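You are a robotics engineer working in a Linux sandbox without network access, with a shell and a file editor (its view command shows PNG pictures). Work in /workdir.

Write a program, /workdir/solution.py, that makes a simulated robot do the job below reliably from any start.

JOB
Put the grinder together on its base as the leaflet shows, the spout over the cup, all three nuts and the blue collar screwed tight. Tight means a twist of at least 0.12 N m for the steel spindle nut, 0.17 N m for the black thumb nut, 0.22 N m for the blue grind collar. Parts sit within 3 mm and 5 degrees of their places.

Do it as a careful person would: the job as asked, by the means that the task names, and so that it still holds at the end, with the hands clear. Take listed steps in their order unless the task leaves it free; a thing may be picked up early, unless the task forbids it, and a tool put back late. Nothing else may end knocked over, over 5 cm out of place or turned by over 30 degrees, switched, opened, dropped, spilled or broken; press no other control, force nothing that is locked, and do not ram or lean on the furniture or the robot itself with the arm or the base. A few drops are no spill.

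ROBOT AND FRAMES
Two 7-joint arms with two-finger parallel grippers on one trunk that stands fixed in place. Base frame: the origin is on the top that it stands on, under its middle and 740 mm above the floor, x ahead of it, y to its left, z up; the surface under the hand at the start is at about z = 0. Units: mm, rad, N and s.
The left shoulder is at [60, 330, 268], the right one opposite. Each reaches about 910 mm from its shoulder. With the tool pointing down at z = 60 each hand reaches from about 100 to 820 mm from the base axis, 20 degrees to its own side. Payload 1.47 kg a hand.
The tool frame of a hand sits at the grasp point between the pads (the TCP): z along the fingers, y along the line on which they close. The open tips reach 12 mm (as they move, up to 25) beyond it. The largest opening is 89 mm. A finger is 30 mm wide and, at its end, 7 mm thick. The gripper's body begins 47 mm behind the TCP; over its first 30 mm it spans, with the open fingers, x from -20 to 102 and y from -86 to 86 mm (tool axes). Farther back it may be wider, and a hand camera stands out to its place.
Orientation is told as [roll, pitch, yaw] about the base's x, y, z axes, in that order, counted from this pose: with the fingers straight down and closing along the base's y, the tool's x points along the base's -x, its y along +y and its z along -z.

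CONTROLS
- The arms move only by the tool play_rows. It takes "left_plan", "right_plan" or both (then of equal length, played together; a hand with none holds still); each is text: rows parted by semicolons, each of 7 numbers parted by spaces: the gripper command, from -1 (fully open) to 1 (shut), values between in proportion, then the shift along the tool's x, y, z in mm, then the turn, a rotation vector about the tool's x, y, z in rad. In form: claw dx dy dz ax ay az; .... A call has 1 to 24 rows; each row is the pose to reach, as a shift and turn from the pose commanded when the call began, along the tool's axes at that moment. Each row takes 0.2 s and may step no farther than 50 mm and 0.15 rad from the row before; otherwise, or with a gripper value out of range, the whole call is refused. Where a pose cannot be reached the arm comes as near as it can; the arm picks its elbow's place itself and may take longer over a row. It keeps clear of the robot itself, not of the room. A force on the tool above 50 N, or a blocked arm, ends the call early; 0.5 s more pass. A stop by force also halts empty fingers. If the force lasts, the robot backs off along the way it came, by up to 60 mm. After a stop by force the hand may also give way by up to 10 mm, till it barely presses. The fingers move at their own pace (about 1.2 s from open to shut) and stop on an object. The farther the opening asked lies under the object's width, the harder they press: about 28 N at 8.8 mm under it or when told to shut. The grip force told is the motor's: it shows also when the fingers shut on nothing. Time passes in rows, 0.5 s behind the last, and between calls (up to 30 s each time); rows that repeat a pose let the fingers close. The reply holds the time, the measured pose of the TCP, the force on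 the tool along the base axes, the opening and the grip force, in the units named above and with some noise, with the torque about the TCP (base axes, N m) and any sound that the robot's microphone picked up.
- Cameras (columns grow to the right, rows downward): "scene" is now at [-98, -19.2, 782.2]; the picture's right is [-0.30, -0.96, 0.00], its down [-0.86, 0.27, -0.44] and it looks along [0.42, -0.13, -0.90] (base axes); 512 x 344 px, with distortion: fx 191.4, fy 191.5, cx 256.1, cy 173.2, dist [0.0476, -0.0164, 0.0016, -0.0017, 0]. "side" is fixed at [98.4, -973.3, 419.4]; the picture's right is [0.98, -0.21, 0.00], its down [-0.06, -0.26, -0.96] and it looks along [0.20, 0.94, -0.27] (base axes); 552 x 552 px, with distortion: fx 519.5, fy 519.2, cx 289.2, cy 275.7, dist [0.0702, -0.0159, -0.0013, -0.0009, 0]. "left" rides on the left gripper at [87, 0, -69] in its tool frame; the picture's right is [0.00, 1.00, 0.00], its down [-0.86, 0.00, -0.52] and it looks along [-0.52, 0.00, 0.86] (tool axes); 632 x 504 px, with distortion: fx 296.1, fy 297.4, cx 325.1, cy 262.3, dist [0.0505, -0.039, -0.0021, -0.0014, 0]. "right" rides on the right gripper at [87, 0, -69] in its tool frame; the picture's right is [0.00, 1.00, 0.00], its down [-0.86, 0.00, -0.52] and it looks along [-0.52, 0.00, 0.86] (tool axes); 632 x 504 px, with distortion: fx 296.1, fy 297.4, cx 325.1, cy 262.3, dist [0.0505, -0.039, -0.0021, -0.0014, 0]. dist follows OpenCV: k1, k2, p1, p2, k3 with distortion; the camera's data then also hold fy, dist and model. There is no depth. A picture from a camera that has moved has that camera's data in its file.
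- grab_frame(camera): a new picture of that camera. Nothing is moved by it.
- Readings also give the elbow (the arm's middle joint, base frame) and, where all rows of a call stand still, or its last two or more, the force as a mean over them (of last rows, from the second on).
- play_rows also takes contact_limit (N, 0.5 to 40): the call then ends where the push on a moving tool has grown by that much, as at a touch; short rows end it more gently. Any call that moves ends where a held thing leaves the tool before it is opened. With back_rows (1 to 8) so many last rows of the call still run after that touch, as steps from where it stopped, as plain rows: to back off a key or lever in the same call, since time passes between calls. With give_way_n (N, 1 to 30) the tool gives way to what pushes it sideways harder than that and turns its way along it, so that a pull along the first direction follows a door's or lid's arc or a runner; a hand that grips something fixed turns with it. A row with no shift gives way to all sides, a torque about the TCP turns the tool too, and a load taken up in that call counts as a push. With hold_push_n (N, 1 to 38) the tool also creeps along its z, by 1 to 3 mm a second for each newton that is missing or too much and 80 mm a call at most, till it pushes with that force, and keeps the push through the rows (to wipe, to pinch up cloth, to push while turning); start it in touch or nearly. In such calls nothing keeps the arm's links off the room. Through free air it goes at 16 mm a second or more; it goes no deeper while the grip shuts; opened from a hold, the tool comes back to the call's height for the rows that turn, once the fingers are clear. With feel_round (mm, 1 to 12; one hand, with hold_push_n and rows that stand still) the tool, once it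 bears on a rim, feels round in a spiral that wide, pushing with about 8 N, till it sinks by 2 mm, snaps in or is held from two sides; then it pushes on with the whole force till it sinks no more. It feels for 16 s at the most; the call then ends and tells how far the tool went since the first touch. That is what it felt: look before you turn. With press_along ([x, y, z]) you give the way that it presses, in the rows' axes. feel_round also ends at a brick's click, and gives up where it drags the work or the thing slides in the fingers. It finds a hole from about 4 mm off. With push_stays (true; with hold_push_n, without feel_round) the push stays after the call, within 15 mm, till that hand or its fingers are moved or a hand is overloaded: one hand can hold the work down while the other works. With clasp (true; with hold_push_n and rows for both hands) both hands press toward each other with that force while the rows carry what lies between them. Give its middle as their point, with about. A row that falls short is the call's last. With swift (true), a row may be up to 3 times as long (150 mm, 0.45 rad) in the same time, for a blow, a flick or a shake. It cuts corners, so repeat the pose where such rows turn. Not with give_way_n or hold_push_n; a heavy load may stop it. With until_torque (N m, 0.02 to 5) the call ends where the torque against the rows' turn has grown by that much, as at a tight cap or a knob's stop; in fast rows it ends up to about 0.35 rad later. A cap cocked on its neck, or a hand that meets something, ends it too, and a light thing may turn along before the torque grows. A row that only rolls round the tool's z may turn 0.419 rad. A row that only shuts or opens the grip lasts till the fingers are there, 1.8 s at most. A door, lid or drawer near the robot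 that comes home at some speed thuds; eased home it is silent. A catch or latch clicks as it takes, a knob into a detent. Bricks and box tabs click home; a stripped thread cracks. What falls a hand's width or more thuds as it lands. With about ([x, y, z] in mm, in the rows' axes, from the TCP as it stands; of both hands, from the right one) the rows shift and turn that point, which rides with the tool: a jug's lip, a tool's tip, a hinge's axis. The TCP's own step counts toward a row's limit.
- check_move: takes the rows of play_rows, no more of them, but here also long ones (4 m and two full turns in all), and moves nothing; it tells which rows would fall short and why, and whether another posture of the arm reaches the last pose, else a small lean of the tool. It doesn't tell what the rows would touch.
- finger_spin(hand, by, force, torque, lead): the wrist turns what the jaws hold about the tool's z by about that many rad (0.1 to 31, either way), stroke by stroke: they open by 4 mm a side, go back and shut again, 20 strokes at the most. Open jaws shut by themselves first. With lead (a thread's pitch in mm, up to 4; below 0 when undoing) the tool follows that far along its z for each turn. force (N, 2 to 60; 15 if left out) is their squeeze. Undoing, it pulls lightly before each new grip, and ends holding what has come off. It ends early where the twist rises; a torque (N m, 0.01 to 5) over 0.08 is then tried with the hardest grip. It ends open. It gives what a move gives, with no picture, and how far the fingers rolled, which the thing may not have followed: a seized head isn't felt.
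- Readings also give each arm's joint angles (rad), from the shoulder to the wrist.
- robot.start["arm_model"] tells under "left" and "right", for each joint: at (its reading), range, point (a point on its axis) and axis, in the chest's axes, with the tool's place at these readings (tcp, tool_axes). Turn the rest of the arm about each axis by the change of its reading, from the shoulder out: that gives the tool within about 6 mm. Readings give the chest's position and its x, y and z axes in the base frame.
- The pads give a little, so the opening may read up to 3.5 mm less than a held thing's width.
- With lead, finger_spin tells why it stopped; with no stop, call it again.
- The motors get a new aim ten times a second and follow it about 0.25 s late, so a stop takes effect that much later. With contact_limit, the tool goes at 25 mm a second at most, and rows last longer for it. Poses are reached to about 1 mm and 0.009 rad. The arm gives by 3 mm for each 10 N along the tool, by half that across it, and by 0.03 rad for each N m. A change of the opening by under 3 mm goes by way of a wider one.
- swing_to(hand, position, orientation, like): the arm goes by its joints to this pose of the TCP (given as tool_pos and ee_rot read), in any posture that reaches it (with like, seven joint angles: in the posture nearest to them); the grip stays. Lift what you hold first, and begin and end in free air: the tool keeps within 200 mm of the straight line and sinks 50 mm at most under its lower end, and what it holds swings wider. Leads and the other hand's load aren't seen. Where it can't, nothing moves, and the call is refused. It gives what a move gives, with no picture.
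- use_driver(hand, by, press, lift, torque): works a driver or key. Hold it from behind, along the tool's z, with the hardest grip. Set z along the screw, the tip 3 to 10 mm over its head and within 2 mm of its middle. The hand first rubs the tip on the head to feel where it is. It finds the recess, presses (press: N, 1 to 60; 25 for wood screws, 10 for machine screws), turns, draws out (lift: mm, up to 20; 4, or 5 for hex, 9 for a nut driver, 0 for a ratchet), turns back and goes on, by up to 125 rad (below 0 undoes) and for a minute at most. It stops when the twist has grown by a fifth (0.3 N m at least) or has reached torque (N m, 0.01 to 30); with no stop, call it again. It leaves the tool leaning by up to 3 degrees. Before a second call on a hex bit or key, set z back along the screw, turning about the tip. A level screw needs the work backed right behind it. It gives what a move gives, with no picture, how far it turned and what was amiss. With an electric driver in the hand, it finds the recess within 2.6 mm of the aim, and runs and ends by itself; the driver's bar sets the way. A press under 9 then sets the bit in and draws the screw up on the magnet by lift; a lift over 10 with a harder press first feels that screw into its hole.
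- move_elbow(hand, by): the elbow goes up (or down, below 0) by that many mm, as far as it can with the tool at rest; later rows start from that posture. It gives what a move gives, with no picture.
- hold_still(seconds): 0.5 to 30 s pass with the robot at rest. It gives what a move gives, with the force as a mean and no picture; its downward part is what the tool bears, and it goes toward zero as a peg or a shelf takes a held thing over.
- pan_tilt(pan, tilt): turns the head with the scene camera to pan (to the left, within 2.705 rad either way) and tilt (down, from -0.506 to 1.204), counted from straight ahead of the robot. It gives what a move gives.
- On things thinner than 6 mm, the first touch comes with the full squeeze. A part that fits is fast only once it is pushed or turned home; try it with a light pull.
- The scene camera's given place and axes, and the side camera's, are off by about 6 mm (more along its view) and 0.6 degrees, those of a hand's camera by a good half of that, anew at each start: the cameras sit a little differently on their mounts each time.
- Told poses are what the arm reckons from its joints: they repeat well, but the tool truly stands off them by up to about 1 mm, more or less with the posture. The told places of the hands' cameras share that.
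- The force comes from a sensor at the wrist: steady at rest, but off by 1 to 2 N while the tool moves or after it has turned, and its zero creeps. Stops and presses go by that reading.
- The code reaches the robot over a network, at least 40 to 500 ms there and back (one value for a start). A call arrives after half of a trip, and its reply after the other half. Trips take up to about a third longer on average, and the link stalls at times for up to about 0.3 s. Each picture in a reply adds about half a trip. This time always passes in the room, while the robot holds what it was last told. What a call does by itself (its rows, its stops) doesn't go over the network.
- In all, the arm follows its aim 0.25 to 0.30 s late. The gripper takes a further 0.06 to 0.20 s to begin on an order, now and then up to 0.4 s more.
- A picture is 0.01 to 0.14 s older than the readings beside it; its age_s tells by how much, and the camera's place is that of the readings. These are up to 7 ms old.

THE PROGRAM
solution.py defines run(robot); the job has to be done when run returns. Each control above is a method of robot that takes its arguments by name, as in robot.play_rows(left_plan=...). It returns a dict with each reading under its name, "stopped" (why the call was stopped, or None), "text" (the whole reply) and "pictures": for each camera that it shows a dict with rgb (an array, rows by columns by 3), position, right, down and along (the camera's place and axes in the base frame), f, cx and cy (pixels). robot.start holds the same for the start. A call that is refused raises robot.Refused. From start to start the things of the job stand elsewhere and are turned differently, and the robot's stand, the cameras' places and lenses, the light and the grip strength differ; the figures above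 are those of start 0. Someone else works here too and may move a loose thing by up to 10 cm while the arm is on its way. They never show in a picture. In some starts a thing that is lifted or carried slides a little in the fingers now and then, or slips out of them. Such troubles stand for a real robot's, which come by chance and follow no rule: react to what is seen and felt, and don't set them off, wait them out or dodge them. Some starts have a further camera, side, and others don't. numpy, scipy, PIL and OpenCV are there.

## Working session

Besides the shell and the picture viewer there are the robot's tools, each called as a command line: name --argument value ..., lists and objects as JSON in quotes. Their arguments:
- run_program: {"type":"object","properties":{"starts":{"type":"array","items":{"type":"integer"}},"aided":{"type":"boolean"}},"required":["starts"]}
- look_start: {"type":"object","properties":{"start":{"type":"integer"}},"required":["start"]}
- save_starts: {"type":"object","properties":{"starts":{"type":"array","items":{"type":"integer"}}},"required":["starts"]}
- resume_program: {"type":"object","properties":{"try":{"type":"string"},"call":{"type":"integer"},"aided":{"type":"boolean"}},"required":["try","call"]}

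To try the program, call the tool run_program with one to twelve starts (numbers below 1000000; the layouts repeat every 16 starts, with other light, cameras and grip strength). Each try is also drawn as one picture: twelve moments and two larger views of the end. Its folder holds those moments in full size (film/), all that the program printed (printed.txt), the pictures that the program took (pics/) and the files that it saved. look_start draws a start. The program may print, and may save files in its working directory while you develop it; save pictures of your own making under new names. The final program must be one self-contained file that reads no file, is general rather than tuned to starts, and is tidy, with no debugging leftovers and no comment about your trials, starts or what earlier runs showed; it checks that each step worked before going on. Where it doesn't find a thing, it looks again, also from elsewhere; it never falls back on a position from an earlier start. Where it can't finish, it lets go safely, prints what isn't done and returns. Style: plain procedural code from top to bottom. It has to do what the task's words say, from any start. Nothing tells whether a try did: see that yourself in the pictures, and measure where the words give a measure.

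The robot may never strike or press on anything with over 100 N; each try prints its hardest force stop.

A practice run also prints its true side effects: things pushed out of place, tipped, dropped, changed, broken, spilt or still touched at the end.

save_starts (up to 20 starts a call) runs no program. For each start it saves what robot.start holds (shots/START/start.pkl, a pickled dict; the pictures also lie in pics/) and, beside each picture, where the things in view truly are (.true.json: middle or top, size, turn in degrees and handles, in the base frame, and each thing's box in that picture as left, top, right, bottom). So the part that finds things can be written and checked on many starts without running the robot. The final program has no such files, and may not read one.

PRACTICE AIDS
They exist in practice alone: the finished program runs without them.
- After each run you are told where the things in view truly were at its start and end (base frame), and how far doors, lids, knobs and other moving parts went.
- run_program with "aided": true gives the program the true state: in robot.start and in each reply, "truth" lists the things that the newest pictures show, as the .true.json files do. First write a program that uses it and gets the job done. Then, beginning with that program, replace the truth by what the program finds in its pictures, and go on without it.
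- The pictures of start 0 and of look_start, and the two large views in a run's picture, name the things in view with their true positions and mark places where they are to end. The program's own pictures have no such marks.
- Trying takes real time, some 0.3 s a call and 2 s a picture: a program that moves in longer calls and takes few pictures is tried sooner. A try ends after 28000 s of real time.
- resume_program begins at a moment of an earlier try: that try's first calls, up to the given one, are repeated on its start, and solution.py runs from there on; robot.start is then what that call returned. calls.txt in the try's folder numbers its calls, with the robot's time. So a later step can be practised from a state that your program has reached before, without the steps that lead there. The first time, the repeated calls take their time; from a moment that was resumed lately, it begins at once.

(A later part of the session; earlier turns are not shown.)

run_program --starts '[0,1,2,3,5,6]'

```text
start 0: the program ran to its end; ended at 298 s after 158 calls; force stops 0; side effects: none; picture: runs/014_start0/film.png
truly, at the start (base frame, mm): copper grounds cup middle [239.0, 116.0, 29.0], turned 176.0 degrees; brass bush middle [524.0, -392.0, 4.0], turned -79.0 degrees; white sweeper wheel middle [323.0, -269.0, 5.0], turned -26.0 degrees; cone burr middle [190.0, -183.0, 9.0], turned 165.0 degrees; green feed worm middle [316.0, -359.0, 6.0], turned -177.0 degrees; burr housing middle [413.0, 71.0, 28.0], turned 13.0 degrees; grey ring burr middle [302.0, 196.0, 19.0], turned 14.0 degrees; red throat seal middle [141.0, -52.0, 8.0], turned 122.0 degrees; clear bean hopper middle [226.0, -349.0, 34.0], turned 78.0 degrees; yellow finger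 guard middle [163.0, 180.0, 13.0], turned -107.0 degrees; black hopper lid middle [32.0, -178.0, 13.0], turned 30.0 degrees; steel spindle nut middle [383.0, -266.0, 7.0], turned 75.0 degrees; black thumb nut middle [271.0, 277.0, 8.0], turned -4.0 degrees; black thumb nut middle [126.0, -168.0, 8.0], turned 91.0 degrees; blue grind collar middle [471.0, -83.0, 16.0], turned 82.0 degrees; grinder base middle [315.0, -100.0, 72.0], turned -90.0 degrees
truly, at the end (base frame, mm): copper grounds cup middle [247.0, 185.0, 26.0], turned 178.0 degrees; brass bush middle [524.0, -392.0, 4.0], turned -79.0 degrees; white sweeper wheel middle [323.0, -269.0, 5.0], turned -26.0 degrees; cone burr middle [190.0, -183.0, 9.0], turned 165.0 degrees; green feed worm middle [316.0, -359.0, 6.0], turned -177.0 degrees; burr housing middle [413.0, 71.0, 28.0], turned 13.0 degrees; grey ring burr middle [303.0, 196.0, 19.0], turned 13.0 degrees; red throat seal middle [141.0, -52.0, 8.0], turned 122.0 degrees; clear bean hopper middle [226.0, -349.0, 34.0], turned 78.0 degrees; yellow finger guard middle [162.0, 180.0, 13.0], turned -107.0 degrees; black hopper lid middle [32.0, -178.0, 13.0], turned 30.0 degrees; steel spindle nut middle [383.0, -266.0, 7.0], turned 75.0 degrees; black thumb nut middle [271.0, 277.0, 8.0], turned -4.0 degrees; black thumb nut middle [126.0, -168.0, 8.0], turned 91.0 degrees; blue grind collar middle [471.0, -83.0, 16.0], turned 82.0 degrees
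nut', [385.0, -268.0], 0.73), ('bush', [525.0, -394.0], 0.73), ('lid', [31.0, -178.0], 0.71), ('thumb nut', [271.0, 276.0], 0.7), ('guard', [162.0, 180.0], 0.68), ('worm', [317.0, -359.0], 0.68), ('cup', [240.0, 118.0], 0.65), ('sweeper', [325.0, -269.0], 0.63), ('thumb nut', [125.0, -168.0], 0.56), ('hopper', [230.0, -346.0], 0.36)]
[94] STEP cup
[99]   straighten [-0.17 -0.77 -0.41  2.33 -0.28  1.55  0.33] [-0.78 -0.68 -0.02  2.34 -0.01  1.49  0.01]
[99]   grip cup left r 278 roll 0.4 tilt 0.0 room 23
[103]   close [(0.78, 'cup', [-0.4, -1.5]), (0.33, 'hopper', [1.6, -4.3])]
[108]   low [-0.36 -0.08 59.7 ] dz -0.6 shift [ 0.04  0.18 -0.  ] 0.78
[110]   shut 52.0 [-0.36 -0.   59.8 ] shift [-0.04  0.22  0.  ] 0.0 0.73
[112]   stop play_rows stopped in row 8 (left hand): the held thing left the tool; the commanded pose is now the measured one
[112]   travel miss left [406.91 -99.75 215.     3.14   0.  ] [-137.71  179.05  -73.2    -4.06   -0.  ] [ 0.04 -0.53  0.82  2.65  0.48  0.93 -0.42]
[112]   LOST on the way [268.91  79.68  82.     0.     0.    -0.45]
[117]   straighten [ 0.05 -0.53  0.83  2.65  0.48  0.93 -0.42] [ 0.85 -0.39  0.02  2.66  0.01  0.87 -0.05]
[117]   grip cup left r 326 roll 0.4 tilt 0.0 room 29
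[119]   close [(0.29, 'cup', [-13.7, 92.0])]
[119]   grip cup left r 251 roll 1.0 tilt 0.0 room 16
[123]   close [(0.2, 'hopper', [-8.9, -2.7])]
[138]   grip cup left r 232 roll 0.6 tilt 0.0 room 19
[143]   close [(0.15, 'hopper', [3.3, -16.0])]
[158]   grip cup left r 232 roll 0.6 tilt 0.0 room 20
[163]   close [(0.2, 'hopper', [3.0, -18.2])]
[189]   grip cup left r 225 roll 0.0 tilt 0.0 room 19
[193]   close [(0.29, 'cup', [-0.4, -46.4]), (0.25, 'spindle nut', [-1.2, 19.8])]
[208]   grip cup left r 226 roll 0.0 tilt 0.0 room 19
[212]   close []
[231]   straighten [ 0.41 -0.91 -0.43  2.38 -0.33  1.62  0.42] [-0.29 -0.79 -0.01  2.4  -0.    1.53 -0.  ]
[231]   grip cup left r 225 roll 0.0 tilt 0.0 room 19
[233]   close [(0.28, 'spindle nut', [3.0, 20.0])]
[248]   grip cup left r 225 roll 0.0 tilt 0.0 room 18
[252]   close []
[266]   grip cup left r 225 roll 0.0 tilt 0.0 room 19
[271]   close [(0.34, 'cup', [1.4, -46.6]), (0.26, 'spindle nut', [0.0, 17.5])]
[285]   grip cup left r 225 roll 0.0 tilt 0.0 room 20
[290]   close [(0.33, 'cup', [1.0, -45.8]), (0.28, 'spindle nut', [2.6, 24.2])]
stopped: the cup could not be made out; not done: cup, bush, sweeper, cone, worm, spindle nut, housing, thumb nut, thumb nut, ring, collar, seal, hopper, guard, lid

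start 1: the program ran to its end; ended at 648 s after 246 calls; force stops 0; side effects: none; picture: runs/014_start1/film.png
truly, at the start (base frame, mm): copper grounds cup middle [285.0, 77.0, 29.0], turned 59.0 degrees; brass bush middle [373.0, -267.0, 4.0], turned 113.0 degrees; white sweeper wheel middle [192.0, -248.0, 5.0], turned 43.0 degrees; cone burr middle [477.0, -137.0, 9.0], turned 49.0 degrees; green feed worm middle [197.0, -354.0, 6.0], turned -36.0 degrees; burr housing middle [445.0, 132.0, 28.0], turned -72.0 degrees; grey ring burr middle [284.0, -259.0, 19.0], turned -4.0 degrees; red throat seal middle [142.0, -27.0, 8.0], turned -51.0 degrees; clear bean hopper middle [450.0, -307.0, 34.0], turned -88.0 degrees; yellow finger guard middle [321.0, 185.0, 13.0], turned 95.0 degrees; black hopper lid middle [334.0, -465.0, 13.0], turned -43.0 degrees; steel spindle nut middle [110.0, -223.0, 7.0], turned -130.0 degrees; black thumb nut middle [395.0, 345.0, 8.0], turned 116.0 degrees; black thumb nut middle [315.0, 275.0, 8.0], turned -144.0 degrees; blue grind collar middle [150.0, -132.0, 16.0], turned -18.0 degrees; grinder base middle [315.0, -100.0, 72.0], turned -90.0 degrees
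truly, at the end (base frame, mm): copper grounds cup middle [266.0, -100.0, 38.0], turned -95.0 degrees; brass bush middle [350.0, -101.0, 88.0], turned -167.0 degrees; white sweeper wheel middle [350.0, -100.0, 97.0], turned 10.0 degrees; cone burr middle [350.0, -100.0, 111.0], turned 1.0 degrees; green feed worm middle [350.0, -100.0, 126.0], turned -25.0 degrees; burr housing middle [445.0, 132.0, 28.0], turned -72.0 degrees; grey ring burr middle [284.0, -259.0, 19.0], turned -4.0 degrees; red throat seal middle [142.0, -27.0, 8.0], turned -51.0 degrees; clear bean hopper middle [450.0, -307.0, 34.0], turned -88.0 degrees; yellow finger guard middle [321.0, 185.0, 13.0], turned 95.0 degrees; black hopper lid middle [334.0, -465.0, 13.0], turned -43.0 degrees; steel spindle nut middle [350.0, -100.0, 139.0], turned 165.0 degrees; black thumb nut middle [395.0, 345.0, 8.0], turned 116.0 degrees; black thumb nut middle [315.0, 275.0, 8.0], turned -144.0 degrees; blue grind collar middle [150.0, -132.0, 16.0], turned -18.0 degrees
r along as t
[368]   insert 0 [ 0.52 -0.55 -0.37] [-0.1 -0.4  0.4]
[430]   spin 18.5 7 foot [ 350.3  -100.17  134.53] left 30.056992562243053
[491]   spin 15.708 6 foot [350.31 -99.74 131.54] left 14.348992562243053
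[524]   stop finger_spin the twist at the wrist rose to the torque asked for
[524]   spin 3.194 4 foot [ 349.73 -100.29  130.43] left 11.154992562243052
[530]   stop play_rows stopped in row 8 (right hand): the torque grew by the amount asked; the commanded pose is now the measured one
[532]   twist -0.07 0.0 rows stopped in row 8 ( foot 130.4313154821099
[545]   stop finger_spin the twist at the wrist rose to the torque asked for
[545]   spin 0.017 2 foot [ 349.95 -100.37  130.23] left 11.137992562243053
[551]   stop play_rows stopped in row 5 (right hand): the torque grew by the amount asked; the commanded pose is now the measured one
[554]   twist -0.08 0.0 rows stopped in row 5 ( foot 130.12821843938116
[566]   stop finger_spin the twist at the wrist rose to the torque asked for
[566]   spin 0.017 2 foot [350.44 -99.74 129.93] left 11.120992562243053
[572]   stop play_rows stopped in row 6 (right hand): the torque grew by the amount asked; the commanded pose is now the measured one
[575]   twist -0.08 0.0 rows stopped in row 6 ( foot 129.72771966921985
[587]   stop finger_spin the twist at the wrist rose to the torque asked for
[587]   spin 0.017 2 foot [350.34 -99.53 128.93] left 11.103992562243054
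[594]   stop play_rows stopped in row 6 (right hand): the torque grew by the amount asked; the commanded pose is now the measured one
[596]   twist -0.03 0.0 rows stopped in row 6 ( foot 128.62793882337542
[609]   stop finger_spin the twist at the wrist rose to the torque asked for
[609]   spin 0.017 2 foot [350.07 -99.66 128.23] left 11.086992562243054
[615]   stop play_rows stopped in row 6 (right hand): the torque grew by the amount asked; the commanded pose is now the measured one
[618]   twist -0.11 -0.01 rows stopped in row 6 ( foot 128.1279601955761
[630]   stop finger_spin the twist at the wrist rose to the torque asked for
[630]   spin 0.017 2 foot [ 350.34 -100.21  127.93] left 11.069992562243055
[635]   stop play_rows stopped in row 5 (right hand): the torque grew by the amount asked; the commanded pose is now the measured one
[638]   twist -0.06 0.0 rows stopped in row 5 ( foot 127.82763146730181
stopped: the spindle nut does not come tight; not done: spindle nut, housing, thumb nut, thumb nut, ring, collar, seal, hopper, guard, lid

start 2: the program ran to its end; ended at 557 s after 243 calls; force stops 0; side effects: none; picture: runs/014_start2/film.png
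truly, at the start (base frame, mm): copper grounds cup middle [470.0, 535.0, 29.0], turned 163.0 degrees; brass bush middle [114.0, 140.0, 4.0], turned 144.0 degrees; white sweeper wheel middle [21.0, 135.0, 5.0], turned 99.0 degrees; cone burr middle [332.0, -84.0, 9.0], turned 59.0 degrees; green feed worm middle [375.0, 29.0, 6.0], turned 157.0 degrees; burr housing middle [729.0, 158.0, 28.0], turned -41.0 degrees; grey ring burr middle [359.0, 455.0, 19.0], turned 80.0 degrees; red throat seal middle [289.0, 345.0, 8.0], turned 114.0 degrees; clear bean hopper middle [175.0, -95.0, 34.0], turned -163.0 degrees; yellow finger guard middle [567.0, 502.0, 13.0], turned -87.0 degrees; black hopper lid middle [143.0, 204.0, 13.0], turned 128.0 degrees; steel spindle nut middle [289.0, -21.0, 7.0], turned -3.0 degrees; black thumb nut middle [546.0, 375.0, 8.0], turned 130.0 degrees; black thumb nut middle [473.0, 386.0, 8.0], turned -122.0 degrees; blue grind collar middle [499.0, 92.0, 16.0], turned -58.0 degrees; leaflet middle [546.0, -95.0, 133.0], turned -131.0 degrees
truly, at the end (base frame, mm): copper grounds cup middle [330.0, 237.0, 38.0], turned -55.0 degrees; brass bush middle [389.0, 177.0, 88.0], turned 117.0 degrees; white sweeper wheel middle [388.0, 177.0, 97.0], turned 122.0 degrees; cone burr middle [389.0, 176.0, 111.0], turned 7.0 degrees; green feed worm middle [389.0, 177.0, 126.0], turned 154.0 degrees; burr housing middle [729.0, 158.0, 28.0], turned -41.0 degrees; grey ring burr middle [359.0, 455.0, 19.0], turned 80.0 degrees; red throat seal middle [289.0, 345.0, 8.0], turned 114.0 degrees; clear bean hopper middle [175.0, -95.0, 34.0], turned -163.0 degrees; yellow finger guard middle [567.0, 502.0, 13.0], turned -87.0 degrees; black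 hopper lid middle [143.0, 204.0, 13.0], turned 128.0 degrees; steel spindle nut middle [389.0, 177.0, 139.0], turned -58.0 degrees; black thumb nut middle [546.0, 375.0, 8.0], turned 130.0 degrees; black thumb nut middle [473.0, 386.0, 8.0], turned -122.0 degrees; blue grind collar middle [499.0, 92.0, 16.0], turned -58.0 degrees; leaflet middle [546.0, -95.0, 133.0], turned -131.0 degrees
line, as far along as t
[291]   insert 0 [ 0.12 -0.48 -0.  ] [-0.2  0.   0.4]
[351]   spin 16.581 6 foot [388.61 175.7  135.71] left 34.29943648607856
[412]   spin 15.882 6 foot [388.52 176.04 133.5 ] left 18.417436486078564
[447]   stop finger_spin the twist at the wrist rose to the torque asked for
[447]   spin 4.939 4 foot [389.58 177.19 132.3 ] left 13.478436486078564
[453]   stop play_rows stopped in row 8 (right hand): the torque grew by the amount asked; the commanded pose is now the measured one
[455]   twist 0.0 0.01 rows stopped in row 8 ( foot 132.39376107406994
[467]   stop finger_spin the twist at the wrist rose to the torque asked for
[467]   spin 0.017 2 foot [389.36 177.62 132.19] left 13.461436486078565
[472]   stop play_rows stopped in row 6 (right hand): the torque grew by the amount asked; the commanded pose is now the measured one
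[474]   twist -0.05 0.0 rows stopped in row 6 ( foot 132.29221139997057
[485]   stop finger_spin the twist at the wrist rose to the torque asked for
[485]   spin 0.017 2 foot [388.83 178.02 132.19] left 13.444436486078565
[490]   stop play_rows stopped in row 6 (right hand): the torque grew by the amount asked; the commanded pose is now the measured one
[493]   twist -0.05 0.01 rows stopped in row 6 ( foot 132.29404814535224
[504]   stop finger_spin the twist at the wrist rose to the torque asked for
[504]   spin 0.017 2 foot [388.17 177.91 131.99] left 13.427436486078566
[508]   stop play_rows stopped in row 6 (right hand): the torque grew by the amount asked; the commanded pose is now the measured one
[511]   twist -0.05 0.0 rows stopped in row 6 ( foot 131.49666281284877
[522]   stop finger_spin the twist at the wrist rose to the torque asked for
[522]   spin 0.017 2 foot [387.38 177.96 131.5 ] left 13.410436486078567
[528]   stop play_rows stopped in row 6 (right hand): the torque grew by the amount asked; the commanded pose is now the measured one
[530]   twist -0.01 0.0 rows stopped in row 6 ( foot 131.39906673267797
[542]   stop finger_spin the twist at the wrist rose to the torque asked for
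[542]   spin 0.017 2 foot [387.66 176.89 131.3 ] left 13.393436486078567
[546]   stop play_rows stopped in row 5 (right hand): the torque grew by the amount asked; the commanded pose is now the measured one
[549]   twist -0.03 0.0 rows stopped in row 5 ( foot 131.50214783094748
stopped: the spindle nut does not come tight; not done: spindle nut, housing, thumb nut, thumb nut, ring, collar, seal, hopper, guard, lid

start 3: the program ran to its end; ended at 836 s after 279 calls; force stops 0; side effects: none; picture: runs/014_start3/film.png
truly, at the start (base frame, mm): copper grounds cup middle [148.0, 594.0, 29.0], turned -58.0 degrees; brass bush middle [71.0, 226.0, 4.0], turned -111.0 degrees; white sweeper wheel middle [259.0, -243.0, 5.0], turned 29.0 degrees; cone burr middle [418.0, 334.0, 9.0], turned -68.0 degrees; green feed worm middle [290.0, -129.0, 6.0], turned 171.0 degrees; burr housing middle [450.0, 455.0, 28.0], turned -94.0 degrees; grey ring burr middle [134.0, 166.0, 19.0], turned 167.0 degrees; red throat seal middle [184.0, 315.0, 8.0], turned -78.0 degrees; clear bean hopper middle [97.0, 58.0, 34.0], turned 29.0 degrees; yellow finger guard middle [251.0, 418.0, 13.0], turned -80.0 degrees; black hopper lid middle [209.0, 16.0, 13.0], turned 118.0 degrees; steel spindle nut middle [333.0, 63.0, 7.0], turned -119.0 degrees; black thumb nut middle [169.0, 99.0, 8.0], turned -74.0 degrees; black thumb nut middle [296.0, 356.0, 8.0], turned -51.0 degrees; blue grind collar middle [101.0, -36.0, 16.0], turned -173.0 degrees; grinder base middle [315.0, 200.0, 72.0], turned -90.0 degrees
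truly, at the end (base frame, mm): copper grounds cup middle [267.0, 201.0, 38.0], turned 84.0 degrees; brass bush middle [350.0, 200.0, 88.0], turned -114.0 degrees; white sweeper wheel middle [350.0, 200.0, 97.0], turned 16.0 degrees; cone burr middle [350.0, 200.0, 111.0], turned -92.0 degrees; green feed worm middle [350.0, 200.0, 126.0], turned 152.0 degrees; burr housing middle [329.0, 199.0, 106.0], turned -90.0 degrees; grey ring burr middle [134.0, 166.0, 19.0], turned 167.0 degrees; red throat seal middle [184.0, 315.0, 8.0], turned -78.0 degrees; clear bean hopper middle [97.0, 58.0, 34.0], turned 29.0 degrees; yellow finger guard middle [251.0, 418.0, 13.0], turned -80.0 degrees; black hopper lid middle [209.0, 16.0, 13.0], turned 118.0 degrees; steel spindle nut middle [350.0, 200.0, 139.0], turned -52.0 degrees; black thumb nut middle [169.0, 99.0, 8.0], turned -74.0 degrees; black thumb nut middle [350.0, 266.0, 93.0], turned -65.0 degrees; blue grind collar middle [101.0, -36.0, 16.0], turned -173.0 degrees; grinder base middle [315.0, 200.0, 72.0], turned -90.0 degrees
; the commanded pose now lies on the row's line, as far along as th
[566]   insert 0 [-0.63  0.28 -0.78] [ 0.3 -0.2  0.4]
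[630]   spin 19.548 7 foot [350.51 264.75  89.72] left 40.237346429518055
[692]   spin 15.708 6 foot [350.16 265.07  88.22] left 24.529346429518057
[717]   stop finger_spin the twist at the wrist rose to the torque asked for
[717]   spin 2.182 3 foot [349.97 265.53  88.02] left 22.34734642951806
[723]   stop play_rows stopped in row 4 (left hand): the torque grew by the amount asked; the commanded pose is now the measured one
[725]   twist -0.15 0.0 rows stopped in row 4 ( foot 88.11577551416644
[738]   stop finger_spin the twist at the wrist rose to the torque asked for
[738]   spin 0.017 2 foot [349.72 265.72  88.12] left 22.33034642951806
[744]   stop play_rows stopped in row 7 (left hand): the torque grew by the amount asked; the commanded pose is now the measured one
[746]   twist -0.14 0.0 rows stopped in row 7 ( foot 87.91577551416643
[759]   stop finger_spin the twist at the wrist rose to the torque asked for
[759]   spin 0.017 2 foot [349.61 265.7   87.72] left 22.31334642951806
[765]   stop play_rows stopped in row 6 (left hand): the torque grew by the amount asked; the commanded pose is now the measured one
[768]   twist -0.11 -0.02 rows stopped in row 6 ( foot 87.8155900439163
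[780]   stop finger_spin the twist at the wrist rose to the torque asked for
[780]   spin 0.0 2 foot [349.69 265.42  87.62] left 22.31334642951806
[786]   stop play_rows stopped in row 6 (left hand): the torque grew by the amount asked; the commanded pose is now the measured one
[789]   twist -0.05 0.0 rows stopped in row 6 ( foot 87.31656977137266
[801]   stop finger_spin the twist at the wrist rose to the torque asked for
[801]   spin 0.017 2 foot [350.32 265.35  87.22] left 22.29634642951806
[808]   stop play_rows stopped in row 7 (left hand): the torque grew by the amount asked; the commanded pose is now the measured one
[810]   twist -0.15 -0.01 rows stopped in row 7 ( foot 87.41572923868256
[822]   stop finger_spin the twist at the wrist rose to the torque asked for
[822]   spin 0.0 2 foot [350.46 265.52  87.22] left 22.29634642951806
[829]   stop play_rows stopped in row 6 (left hand): the torque grew by the amount asked; the commanded pose is now the measured one
[831]   twist 0.0 0.0 rows stopped in row 6 ( foot 87.01545121737206
stopped: the thumb nut does not come tight; not done: thumb nut, thumb nut, ring, collar, seal, hopper, guard, lid

start 5: the program ran to its end; ended at 315 s after 215 calls; force stops 0; side effects: none; picture: runs/014_start5/film.png
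truly, at the start (base frame, mm): copper grounds cup middle [464.0, 36.0, 29.0], turned 105.0 degrees; brass bush middle [341.0, -429.0, 4.0], turned -45.0 degrees; white sweeper wheel middle [177.0, -308.0, 5.0], turned 169.0 degrees; cone burr middle [300.0, -373.0, 9.0], turned -68.0 degrees; green feed worm middle [120.0, -135.0, 6.0], turned 172.0 degrees; burr housing middle [504.0, 217.0, 28.0], turned 142.0 degrees; grey ring burr middle [146.0, -45.0, 19.0], turned 155.0 degrees; red throat seal middle [246.0, 57.0, 8.0], turned -180.0 degrees; clear bean hopper middle [481.0, -74.0, 34.0], turned -60.0 degrees; yellow finger guard middle [115.0, 179.0, 13.0], turned -43.0 degrees; black hopper lid middle [397.0, -531.0, 13.0], turned 57.0 degrees; steel spindle nut middle [465.0, -267.0, 7.0], turned 108.0 degrees; black thumb nut middle [230.0, 336.0, 8.0], turned -145.0 degrees; black thumb nut middle [259.0, 277.0, 8.0], turned 6.0 degrees; blue grind collar middle [392.0, -291.0, 16.0], turned -95.0 degrees; grinder base middle [315.0, -100.0, 72.0], turned -90.0 degrees
truly, at the end (base frame, mm): copper grounds cup middle [266.0, -101.0, 38.0], turned -61.0 degrees; brass bush middle [350.0, -100.0, 88.0], turned -42.0 degrees; white sweeper wheel middle [350.0, -100.0, 97.0], turned 146.0 degrees; cone burr middle [350.0, -100.0, 111.0], turned -57.0 degrees; green feed worm middle [120.0, -135.0, 6.0], turned 172.0 degrees; burr housing middle [504.0, 217.0, 28.0], turned 142.0 degrees; grey ring burr middle [146.0, -45.0, 19.0], turned 155.0 degrees; red throat seal middle [246.0, 57.0, 8.0], turned -180.0 degrees; clear bean hopper middle [481.0, -74.0, 34.0], turned -60.0 degrees; yellow finger guard middle [115.0, 179.0, 13.0], turned -43.0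 degrees; black hopper lid middle [397.0, -531.0, 13.0], turned 57.0 degrees; steel spindle nut middle [465.0, -267.0, 7.0], turned 108.0 degrees; black thumb nut middle [230.0, 336.0, 8.0], turned -145.0 degrees; black thumb nut middle [259.0, 277.0, 8.0], turned 6.0 degrees; blue grind collar middle [392.0, -291.0, 16.0], turned -95.0 degrees
54  0.14 26.5 ] dz -0.1 shift [ 0.01 -0.03 -0.  ] 0.51
[248]   shut 32.0 [-0.44  0.   26.5 ] shift [-0.   -0.04 -0.  ] 0.0 0.54
[251]   base [ 0.1  -0.07 -0.01] 0.94
[251]   slid [-0.02 -0.05  0.09] 0.56 of 0.54 32.0
[253]   slid [-0.   -0.04  0.03] 0.56 of 0.54 32.0
[256]   above [-0.06 -0.74] 0.15978755794958668
[258]   stop play_rows stopped in row 5 (right hand): the force on the tool changed by as much as was asked; the commanded pose now lies on the row's line, as far along as t
[258]   insert 0 [ 0.2   0.46 27.37] [ 0.1  0.1 -0.8]
[258]   slid [ 0.04 -0.05  0.01] 0.57 of 0.54 32.0
[260]   insert 1 [-0.    0.37  0.19] [ 0.  -0.1  2.2]
[263]   base [-0.25 -0.13 -0.04] 0.92
[263]   placed [0.05 0.04] 0.52
[263] STEP worm
[263]   grip worm right r 205 roll -0.6 tilt 0.0 room 27
[265]   close [(0.72, 'worm', [-1.9, -0.0])]
[269]   low [-0.14  0.38 41.8 ] dz 14.3 shift [0.2  0.33 0.  ] 0.57
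[272]   straighten [ 1.04 -0.59  0.41  3.16  0.42  0.57  0.36] [ 1.25 -0.99  0.03  2.98  0.03  1.15  0.58]
[272]   grip worm right r 204 roll -0.6 tilt 0.0 room 29
[273]   close [(0.69, 'worm', [-0.0, 0.1])]
[277]   low [ 0.34  0.24 41.1 ] dz 13.6 shift [ 0.22  0.32 -0.  ] 0.58
[280]   straighten [ 1.04 -0.58  0.4   3.16  0.41  0.56  0.36] [ 1.25 -0.99  0.03  2.98  0.03  1.15  0.58]
[280]   grip worm right r 204 roll -0.6 tilt 0.0 room 29
[281]   close [(0.69, 'worm', [0.0, 0.0]), (0.21, 'hopper', [4.2, 2.8])]
[286]   low [ 0.15  0.76 39.7 ] dz 12.2 shift [ 0.15  0.32 -0.  ] 0.53
[288]   straighten [ 1.04 -0.57  0.41  3.16  0.42  0.56  0.35] [ 1.25 -0.99  0.03  2.98  0.03  1.15  0.58]
[288]   grip worm right r 204 roll -0.6 tilt 0.0 room 29
[290]   close [(0.7, 'worm', [0.0, -0.0]), (0.21, 'hopper', [5.6, 2.4])]
[294]   low [-0.43  0.08 44.1 ] dz 16.6 shift [ 0.21  0.15 -0.  ] 0.54
[296]   straighten [ 1.03 -0.6   0.41  3.16  0.42  0.59  0.35] [ 1.25 -0.99  0.03  2.98  0.03  1.15  0.57]
[296]   grip worm right r 204 roll -0.6 tilt 0.0 room 29
[298]   close [(0.69, 'worm', [-0.0, -0.0])]
[302]   low [ 0.25  0.5  37.9 ] dz 10.4 shift [ 0.37  0.3  -0.  ] 0.52
[305]   straighten [ 1.04 -0.56  0.41  3.16  0.43  0.54  0.35] [ 1.25 -0.99  0.02  2.98  0.02  1.15  0.58]
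[305]   grip worm right r 204 roll -0.6 tilt 0.0 room 29
[306]   close [(0.69, 'worm', [0.1, -0.1])]
[310]   low [ 0.5   0.62 39.4 ] dz 11.9 shift [ 0.19  0.19 -0.  ] 0.54
stopped: the worm could not be picked up; not done: worm, spindle nut, housing, thumb nut, thumb nut, ring, collar, seal, hopper, guard, lid

start 6: the program ran to its end; ended at 333 s after 209 calls; force stops 0; side effects: none; picture: runs/014_start6/film.png
truly, at the start (base frame, mm): copper grounds cup middle [177.0, -45.0, 29.0], turned -162.0 degrees; brass bush middle [218.0, -325.0, 4.0], turned 172.0 degrees; white sweeper wheel middle [206.0, -408.0, 5.0], turned 67.0 degrees; cone burr middle [331.0, -323.0, 9.0], turned 143.0 degrees; green feed worm middle [157.0, -292.0, 6.0], turned 124.0 degrees; burr housing middle [439.0, 168.0, 28.0], turned 116.0 degrees; grey ring burr middle [183.0, 284.0, 19.0], turned -97.0 degrees; red throat seal middle [169.0, 156.0, 8.0], turned -131.0 degrees; clear bean hopper middle [309.0, -420.0, 34.0], turned -140.0 degrees; yellow finger guard middle [286.0, 147.0, 13.0], turned 113.0 degrees; black hopper lid middle [474.0, -127.0, 13.0], turned 113.0 degrees; steel spindle nut middle [538.0, -424.0, 7.0], turned 80.0 degrees; black thumb nut middle [206.0, 28.0, 8.0], turned 152.0 degrees; black thumb nut middle [473.0, 18.0, 8.0], turned 75.0 degrees; blue grind collar middle [464.0, -277.0, 16.0], turned 164.0 degrees; grinder base middle [315.0, -100.0, 72.0], turned -90.0 degrees
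truly, at the end (base frame, mm): copper grounds cup middle [267.0, -100.0, 38.0], turned 67.0 degrees; brass bush middle [350.0, -101.0, 88.0], turned -165.0 degrees; white sweeper wheel middle [208.0, -411.0, 5.0], turned 67.0 degrees; cone burr middle [331.0, -323.0, 9.0], turned 143.0 degrees; green feed worm middle [157.0, -292.0, 6.0], turned 124.0 degrees; burr housing middle [439.0, 168.0, 28.0], turned 116.0 degrees; grey ring burr middle [183.0, 284.0, 19.0], turned -97.0 degrees; red throat seal middle [169.0, 156.0, 8.0], turned -131.0 degrees; clear bean hopper middle [309.0, -420.0, 34.0], turned -140.0 degrees; yellow finger guard middle [286.0, 147.0, 13.0], turned 113.0 degrees; black hopper lid middle [474.0, -127.0, 13.0], turned 113.0 degrees; steel spindle nut middle [538.0, -424.0, 7.0], turned 80.0 degrees; black thumb nut middle [206.0, 28.0, 8.0], turned 152.0 degrees; black thumb nut middle [473.0, 18.0, 8.0], turned 75.0 degrees; blue grind collar middle [464.0, -277.0, 16.0], turned 164.0 degrees
), (0.49, 'spindle nut', [3.5, -0.2]), (0.35, 'spindle nut', [5.9, -20.1])]
[256]   low [ 8.88  0.31 25.76] dz -0.4 shift [ 0.04 -0.16 -0.  ] 0.69
[263]   straighten [ 0.01 -0.74 -0.93  3.16 -0.78  0.82  0.82] [-0.5  -1.05 -0.04  2.99  0.01  1.34  0.37]
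[263]   grip sweeper right r 166 roll -0.4 tilt -0.15 room 22
[265]   close [(0.73, 'sweeper', [1.2, -0.3]), (0.52, 'cone', [4.8, -2.5]), (0.47, 'spindle nut', [3.1, -2.0]), (0.42, 'spindle nut', [-12.2, 3.7])]
[270]   low [ 9.44 -0.42 26.27] dz 0.2 shift [-0.43  0.26  0.07] 0.67
[277]   straighten [-0.01 -0.71 -0.88  3.16 -0.74  0.8   0.8 ] [-0.5  -1.04 -0.04  2.99  0.01  1.33  0.37]
[277]   grip sweeper right r 167 roll -0.4 tilt -0.15 room 22
[278]   close [(0.73, 'sweeper', [-0.5, -0.6]), (0.52, 'cone', [3.1, -2.8]), (0.47, 'spindle nut', [1.5, -1.5]), (0.39, 'spindle nut', [-0.0, 15.5])]
[283]   low [ 9.39 -0.48 26.21] dz 0.1 shift [-0.02 -0.02  0.  ] 0.67
[290]   straighten [ 0.   -0.71 -0.92  3.16 -0.77  0.8   0.8 ] [-0.5  -1.04 -0.05  2.98  0.01  1.34  0.37]
[290]   grip sweeper right r 167 roll -0.4 tilt -0.15 room 23
[292]   close [(0.73, 'sweeper', [-0.0, -0.9]), (0.5, 'cone', [3.6, -3.1]), (0.48, 'spindle nut', [1.6, -1.2]), (0.41, 'spindle nut', [-13.2, 3.1])]
[296]   low [ 9.51  0.11 25.35] dz -0.7 shift [-0.3  -0.07  0.05] 0.68
[303]   straighten [-0.02 -0.71 -0.88  3.16 -0.74  0.8   0.79] [-0.5  -1.05 -0.06  2.99  0.    1.33  0.38]
[303]   grip sweeper right r 168 roll -0.4 tilt -0.15 room 24
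[305]   close [(0.72, 'sweeper', [0.4, -0.4]), (0.55, 'cone', [3.9, -2.6]), (0.46, 'spindle nut', [3.1, -1.1]), (0.4, 'spindle nut', [-12.7, 3.6])]
[310]   low [ 9.1  -0.01 26.03] dz -0.1 shift [-0.19 -0.02  0.03] 0.65
[317]   straighten [-0.03 -0.7  -0.86  3.16 -0.72  0.79  0.78] [-0.51 -1.03 -0.05  2.98  0.01  1.33  0.37]
[317]   grip sweeper right r 168 roll -0.4 tilt -0.15 room 24
[319]   close [(0.72, 'sweeper', [0.1, -0.5]), (0.51, 'cone', [3.7, -2.6]), (0.44, 'spindle nut', [1.7, -0.5]), (0.43, 'spindle nut', [-13.2, 3.3])]
[324]   low [ 8.96 -0.14 25.56] dz -0.6 shift [-0.12  0.28  0.02] 0.68
stopped: the sweeper could not be picked up; not done: sweeper, cone, worm, spindle nut, housing, thumb nut, thumb nut, ring, collar, seal, hopper, guard, lid
[330]   travel miss right [ 258.86 -497.5   330.     -0.7     0.  ] [-1.26 -1.4  -2.8   0.   -0.  ] [ 0.17 -0.93 -0.52  2.36 -0.41  1.64  0.51]
[333]   straighten [ 0.17 -0.93 -0.52  2.36 -0.41  1.64  0.51] [-0.69 -0.75 -0.02  2.38 -0.01  1.51  0.  ]
```

```bash
cd /workdir; grep -v "stop play_rows" runs/014_start3/printed.txt | cut -c1-200 | sed -n 8,140p
```

```text
[96] stock [('seal', [184.0, 317.0], 0.92), ('lid', [207.0, 17.0], 0.79), ('cup', [148.0, 596.0], 0.79), ('guard', [250.0, 419.0], 0.77), ('housing', [472.0, 452.0], 0.77), ('cone', [417.0, 332.0], 0.
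[96] STEP cup
[96]   grip cup left r 280 roll -0.6 tilt 0.0 room 102
[101]   close [(0.83, 'cup', [0.0, -1.7]), (0.38, 'hopper', [3.1, 0.6])]
[106]   low [-0.11  0.14 61.1 ] dz 0.8 shift [-0.77 -0.24 -0.  ] 0.68
[109]   shut 51.5 [-0.11  0.   61.3 ] shift [-0.95 -0.18 -0.  ] 0.0 0.67
[117]   base [-0.33 -0.37  0.03] 0.79
[117]   slid [ 0.53 -0.03 -0.53] 0.78 of 0.67 51.5
[120]   slid [ 0.6  -0.01 -0.59] 0.76 of 0.67 51.5
[124]   above [-0.47  0.32] 0.02341017534971157
[126]   insert 0 [-0.97  0.12  3.79] [ 0.1  0.3 -0.7]
[126]   slid [ 0.55 -0.03 -0.63] 0.77 of 0.67 51.5
[127]   insert 1 [-0.82  0.3   0.23] [-0.9 -0.5  0.4]
[131]   base [-0.28 -0.51 -0.17] 0.88
[131]   placed [0.57 0.51] 0.82
[131] STEP bush
[131]   grip bush left r 104 roll 0.0 tilt -0.45 room 9
[135]   close [(0.75, 'bush', [-0.1, -0.2])]
[141]   low [10.34 -0.12 29.32] dz -0.1 shift [-0.18  1.6   0.08] 0.57
[143]   shut 20.0 [10.31 -0.   29.44] shift [-1.18  0.12  0.56] 0.0 0.61
[150]   set down [297.58  -0.32  -0.09   0.     0.     0.5 ] 20.0
[158]   grip bush right r 406 roll -0.4 tilt 0.0 room 27
[163]   close [(0.59, 'bush', [0.6, 0.7]), (0.18, 'hopper', [1.5, 0.6])]
[167]   low [-0.39 -0.38 27.  ] dz 0.0 shift [-0.45  0.67  0.  ] 0.5
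[169]   shut 20.0 [-0.03 -0.   26.8 ] shift [-0.65 -0.05  0.  ] 0.0 0.52
[173]   base [0.95 0.69 0.52] 0.9
[173]   slid [-0.03 -0.03  1.01] 0.5 of 0.52 20.0
[175]   slid [-0.01 -0.02 -0.21] 0.63 of 0.52 20.0
[179]   above [-0.17 -0.21] 0.1035179252400574
[182]   insert 0 [0.33 0.59 0.11] [-0.7 -0.7  3.2]
[186]   base [-0.45  0.15  0.05] 0.89
[186]   placed [ 0.21 -0.14] 0.7
[186] STEP sweeper
[189]   straighten [ 0.73  0.42  0.53  1.58 -0.22  1.2   1.3 ] [ 1.14  0.38  0.02  1.58 -0.01  1.19  1.16]
[189]   grip sweeper right r 218 roll -0.2 tilt 0.0 room 50
[193]   close [(0.73, 'sweeper', [-0.5, -0.2]), (0.47, 'cone', [2.8, 1.1]), (0.43, 'spindle nut', [1.2, 0.7]), (0.37, 'spindle nut', [11.6, -16.4])]
[197]   low [-0.24 -0.08 25.  ] dz -0.2 shift [ 0.41  0.04 -0.  ] 0.63
[200]   shut 44.7 [-0.39 -0.   25.2 ] shift [ 0.36 -0.06  0.  ] 0.0 0.63
[204]   base [-0.09 -0.02  0.05] 0.92
[204]   slid [-0.11  0.05  0.13] 0.69 of 0.63 44.7
[206]   slid [-0.04  0.09  0.07] 0.69 of 0.63 44.7
[210]   above [-0.67  0.58] 0.07768058563884565
[212]   insert 0 [ 0.53  0.5  36.93] [ 0.2 -0.1  0.1]
[212]   slid [-0.03  0.07  0.03] 0.67 of 0.63 44.7
[215]   insert 1 [-0.16  0.18 -0.03] [0.4 0.7 2.3]
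[218]   base [ 0.19  0.02 -0.15] 0.92
[218]   placed [-0.11 -0.12] 0.69
[218] STEP cone
[230]   straighten [ 0.17 -0.93 -0.51  2.35 -0.41  1.65  0.52] [-0.69 -0.76 -0.01  2.38 -0.01  1.52  0.01]
[230]   grip cone left r 357 roll 0.4 tilt 0.0 room 22
[234]   close [(0.71, 'cone', [0.9, 1.0]), (0.6, 'spindle nut', [0.1, -0.0]), (0.28, 'hopper', [2.2, 1.7]), (0.25, 'spindle nut', [9.4, 10.1])]
[238]   low [ 0.54 -0.46 26.6 ] dz -0.0 shift [-1.27  0.61  0.  ] 0.48
[240]   shut 32.0 [ 0.54 -0.   26.8 ] shift [-0.77  0.03  0.  ] 0.0 0.51
[244]   base [-0.01 -0.5  -0.26] 0.85
[244]   slid [-0.06 -0.08 -0.6 ] 0.49 of 0.51 32.0
[246]   slid [ 0.05  0.06 -0.45] 0.58 of 0.51 32.0
[250]   above [ 0.21 -0.42] 0.07363122920987743
[253]   insert 0 [0.28 0.04 0.25] [0.2 0.6 0.8]
[256]   base [-0.22  0.01 -0.07] 0.9
[256]   placed [ 0.15 -0.34] 0.5
[256] STEP worm
[259]   grip worm right r 305 roll -0.4 tilt 0.0 room 77
[263]   close [(0.74, 'worm', [0.4, 0.3]), (0.21, 'hopper', [-0.4, -0.7])]
[267]   low [-0.38 -0.21 27.6 ] dz 0.1 shift [ 0.28 -0.49  0.  ] 0.55
[269]   shut 20.8 [-0.47 -0.   27.7 ] shift [ 0.09 -0.   -0.  ] 0.0 0.53
[273]   base [-0.06  0.71  0.41] 0.87
[273]   slid [ 0.04  0.03 -0.27] 0.55 of 0.53 20.8
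[275]   slid [ 0.03 -0.04 -0.17] 0.59 of 0.53 20.8
[279]   above [-0.29  0.25] -0.2631015026254309
[281]   insert 0 [0.21 0.05 8.96] [ 0.6 -0.3  0. ]
[281]   slid [ 0.   -0.02  0.01] 0.54 of 0.53 20.8
[283]   insert 1 [ 0.34 -0.32 -0.31] [2.2 1.1 0.3]
[286]   base [ 0.21 -0.49  0.  ] 0.88
[286]   placed [0.55 0.36] 0.55
[286] STEP spindle nut
[294]   grip spindle nut left r 380 roll -0.4 tilt 0.0 room 14
[299]   close [(0.76, 'spindle nut', [0.5, -1.2]), (0.23, 'hopper', [1.0, 2.3])]
[304]   low [ 0.42 -0.32 28.8 ] dz -0.2 shift [-0.52 -0.15 -0.  ] 0.52
[306]   shut 20.8 [ 0.37 -0.   29.  ] shift [-0.48  0.08  0.  ] 0.0 0.61
[310]   base [-0.11 -0.03 -0.39] 0.84
[310]   slid [-0.14 -0.07  0.11] 0.56 of 0.61 20.8
[312]   slid [-0.04 -0.02  0.29] 0.57 of 0.61 20.8
[314]   above [0.03 0.21] -0.04359331101510628
[315]   insert 0 [ 0.14 -0.06 -0.69] [0.  0.2 0.4]
[379]   spin 19.722 7 foot [349.11 199.94 135.42] left 26.86644249097369
[440]   spin 15.708 6 foot [349.2  200.08 134.52] left 11.15844249097369
[464]   stop finger_spin the twist at the wrist rose to the torque asked for
[464]   spin 1.868 3 foot [349.58 199.42 133.81] left 9.290442490973689
[473]   twist -0.13 0.0 rows stopped in row 8 ( foot 133.6133791784311
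[485]   stop finger_spin the twist at the wrist rose to the torque asked for
[485]   spin 0.017 2 foot [349.84 199.58 133.41] left 9.27344249097369
[493]   twist -0.13 0.0 rows stopped in row 6 ( foot 133.3149280786626
[505]   stop finger_spin the twist at the wrist rose to the torque asked for
[505]   spin 0.017 2 foot [349.72 199.36 133.11] left 9.25644249097369
[513]   twist -0.13 0.01 rows stopped in row 6 ( foot 132.71662446065503
the spindle nut bears a twist of 0.14 N m
[517]   base [-0.09 -0.05  0.01] 0.86
[517]   placed [ 0.04 -0.04] 0.64
[517] STEP housing
[517]   grip housing left r 429 roll -0.4 tilt 0.0 room 105
[521]   close [(0.78, 'housing', [-0.5, 1.3]), (0.37, 'lid', [-15.8, -0.4]), (0.32, 'ring', [-3.7, 0.8]), (0.26, 'lid', [4.2, -2.0])]
[526]   low [ 0.24 -0.2  55.1 ] dz 0.1 shift [-1.89 -0.48 -0.  ] 0.55
[528]   shut 58.8 [ 0.09 -0.   55.3 ] shift [-1.16  0.17  0.  ] 0.8 0.43
[532]   base [-0.27 -0.34 -0.03] 0.92
[532]   slid [ 0.96  0.23 -1.25] 0.48 of 0.43 58.8
[534]   slid [ 1.13  0.28 -1.55] 0.5 of 0.43 58.8
[537]   above [-0.13  0.03] 0.369746963671959
[540]   insert 0 [-0.52  0.27 21.45] [-0.6  0.1 -2.4]
[540]   slid [ 1.45  0.36 -0.64] 0.47 of 0.43 58.8
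[542]   insert 1 [ 1.48 -0.73  2.15] [-0.3  0.  -2.2]
[542]   slid [ 0.58  0.03 -1.37] 0.48 of 0.43 58.8
[546]   base [0.41 0.33 0.04] 0.84
[546]   placed [ 0.2  -0.63] 0.61
[546] STEP thumb nut
[546]   grip thumb nut left r 238 roll -0.4 tilt 0.0 room 14
[549]   close [(0.74, 'thumb nut', [-1.4, -1.2]), (0.27, 'hopper', [2.7, -3.6])]
[553]   low [-0.01 -0.13 32.8 ] dz -0.1 shift [0.14 0.19 0.  ] 0.58
[555]   shut 23.9 [-0.1 -0.  32.9] shift [0.1  0.24 0.  ] 0.0 0.66
[558]   base [-0.22 -0.18 -0.03] 0.83
[558]   slid [-0.07 -0.02  0.31] 0.6 of 0.66 23.9
[560]   slid [-0.04 -0.01  0.18] 0.6 of 0.66 23.9
[564]   above [-0.16 -0.22] -0.2607700909781065
[566]   insert 0 [-0.63  0.28 -0.78] [ 0.3 -0.2  0.4]
[630]   spin 19.548 7 foot [350.51 264.75  89.72] left 40.237346429518055
[692]   spin 15.708 6 foot [350.16 265.07  88.22] left 24.529346429518057
[717]   stop finger_spin the twist at the wrist rose to the torque asked for
[717]   spin 2.182 3 foot [349.97 265.53  88.02] left 22.34734642951806
[725]   twist -0.15 0.0 rows stopped in row 4 ( foot 88.11577551416644
[738]   stop finger_spin the twist at the wrist rose to the torque asked for
[738]   spin 0.017 2 foot [349.72 265.72  88.12] left 22.33034642951806
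[746]   twist -0.14 0.0 rows stopped in row 7 ( foot 87.91577551416643
[759]   stop finger_spin the twist at the wrist rose to the torque asked for
[759]   spin 0.017 2 foot [349.61 265.7   87.72] left 22.31334642951806
```

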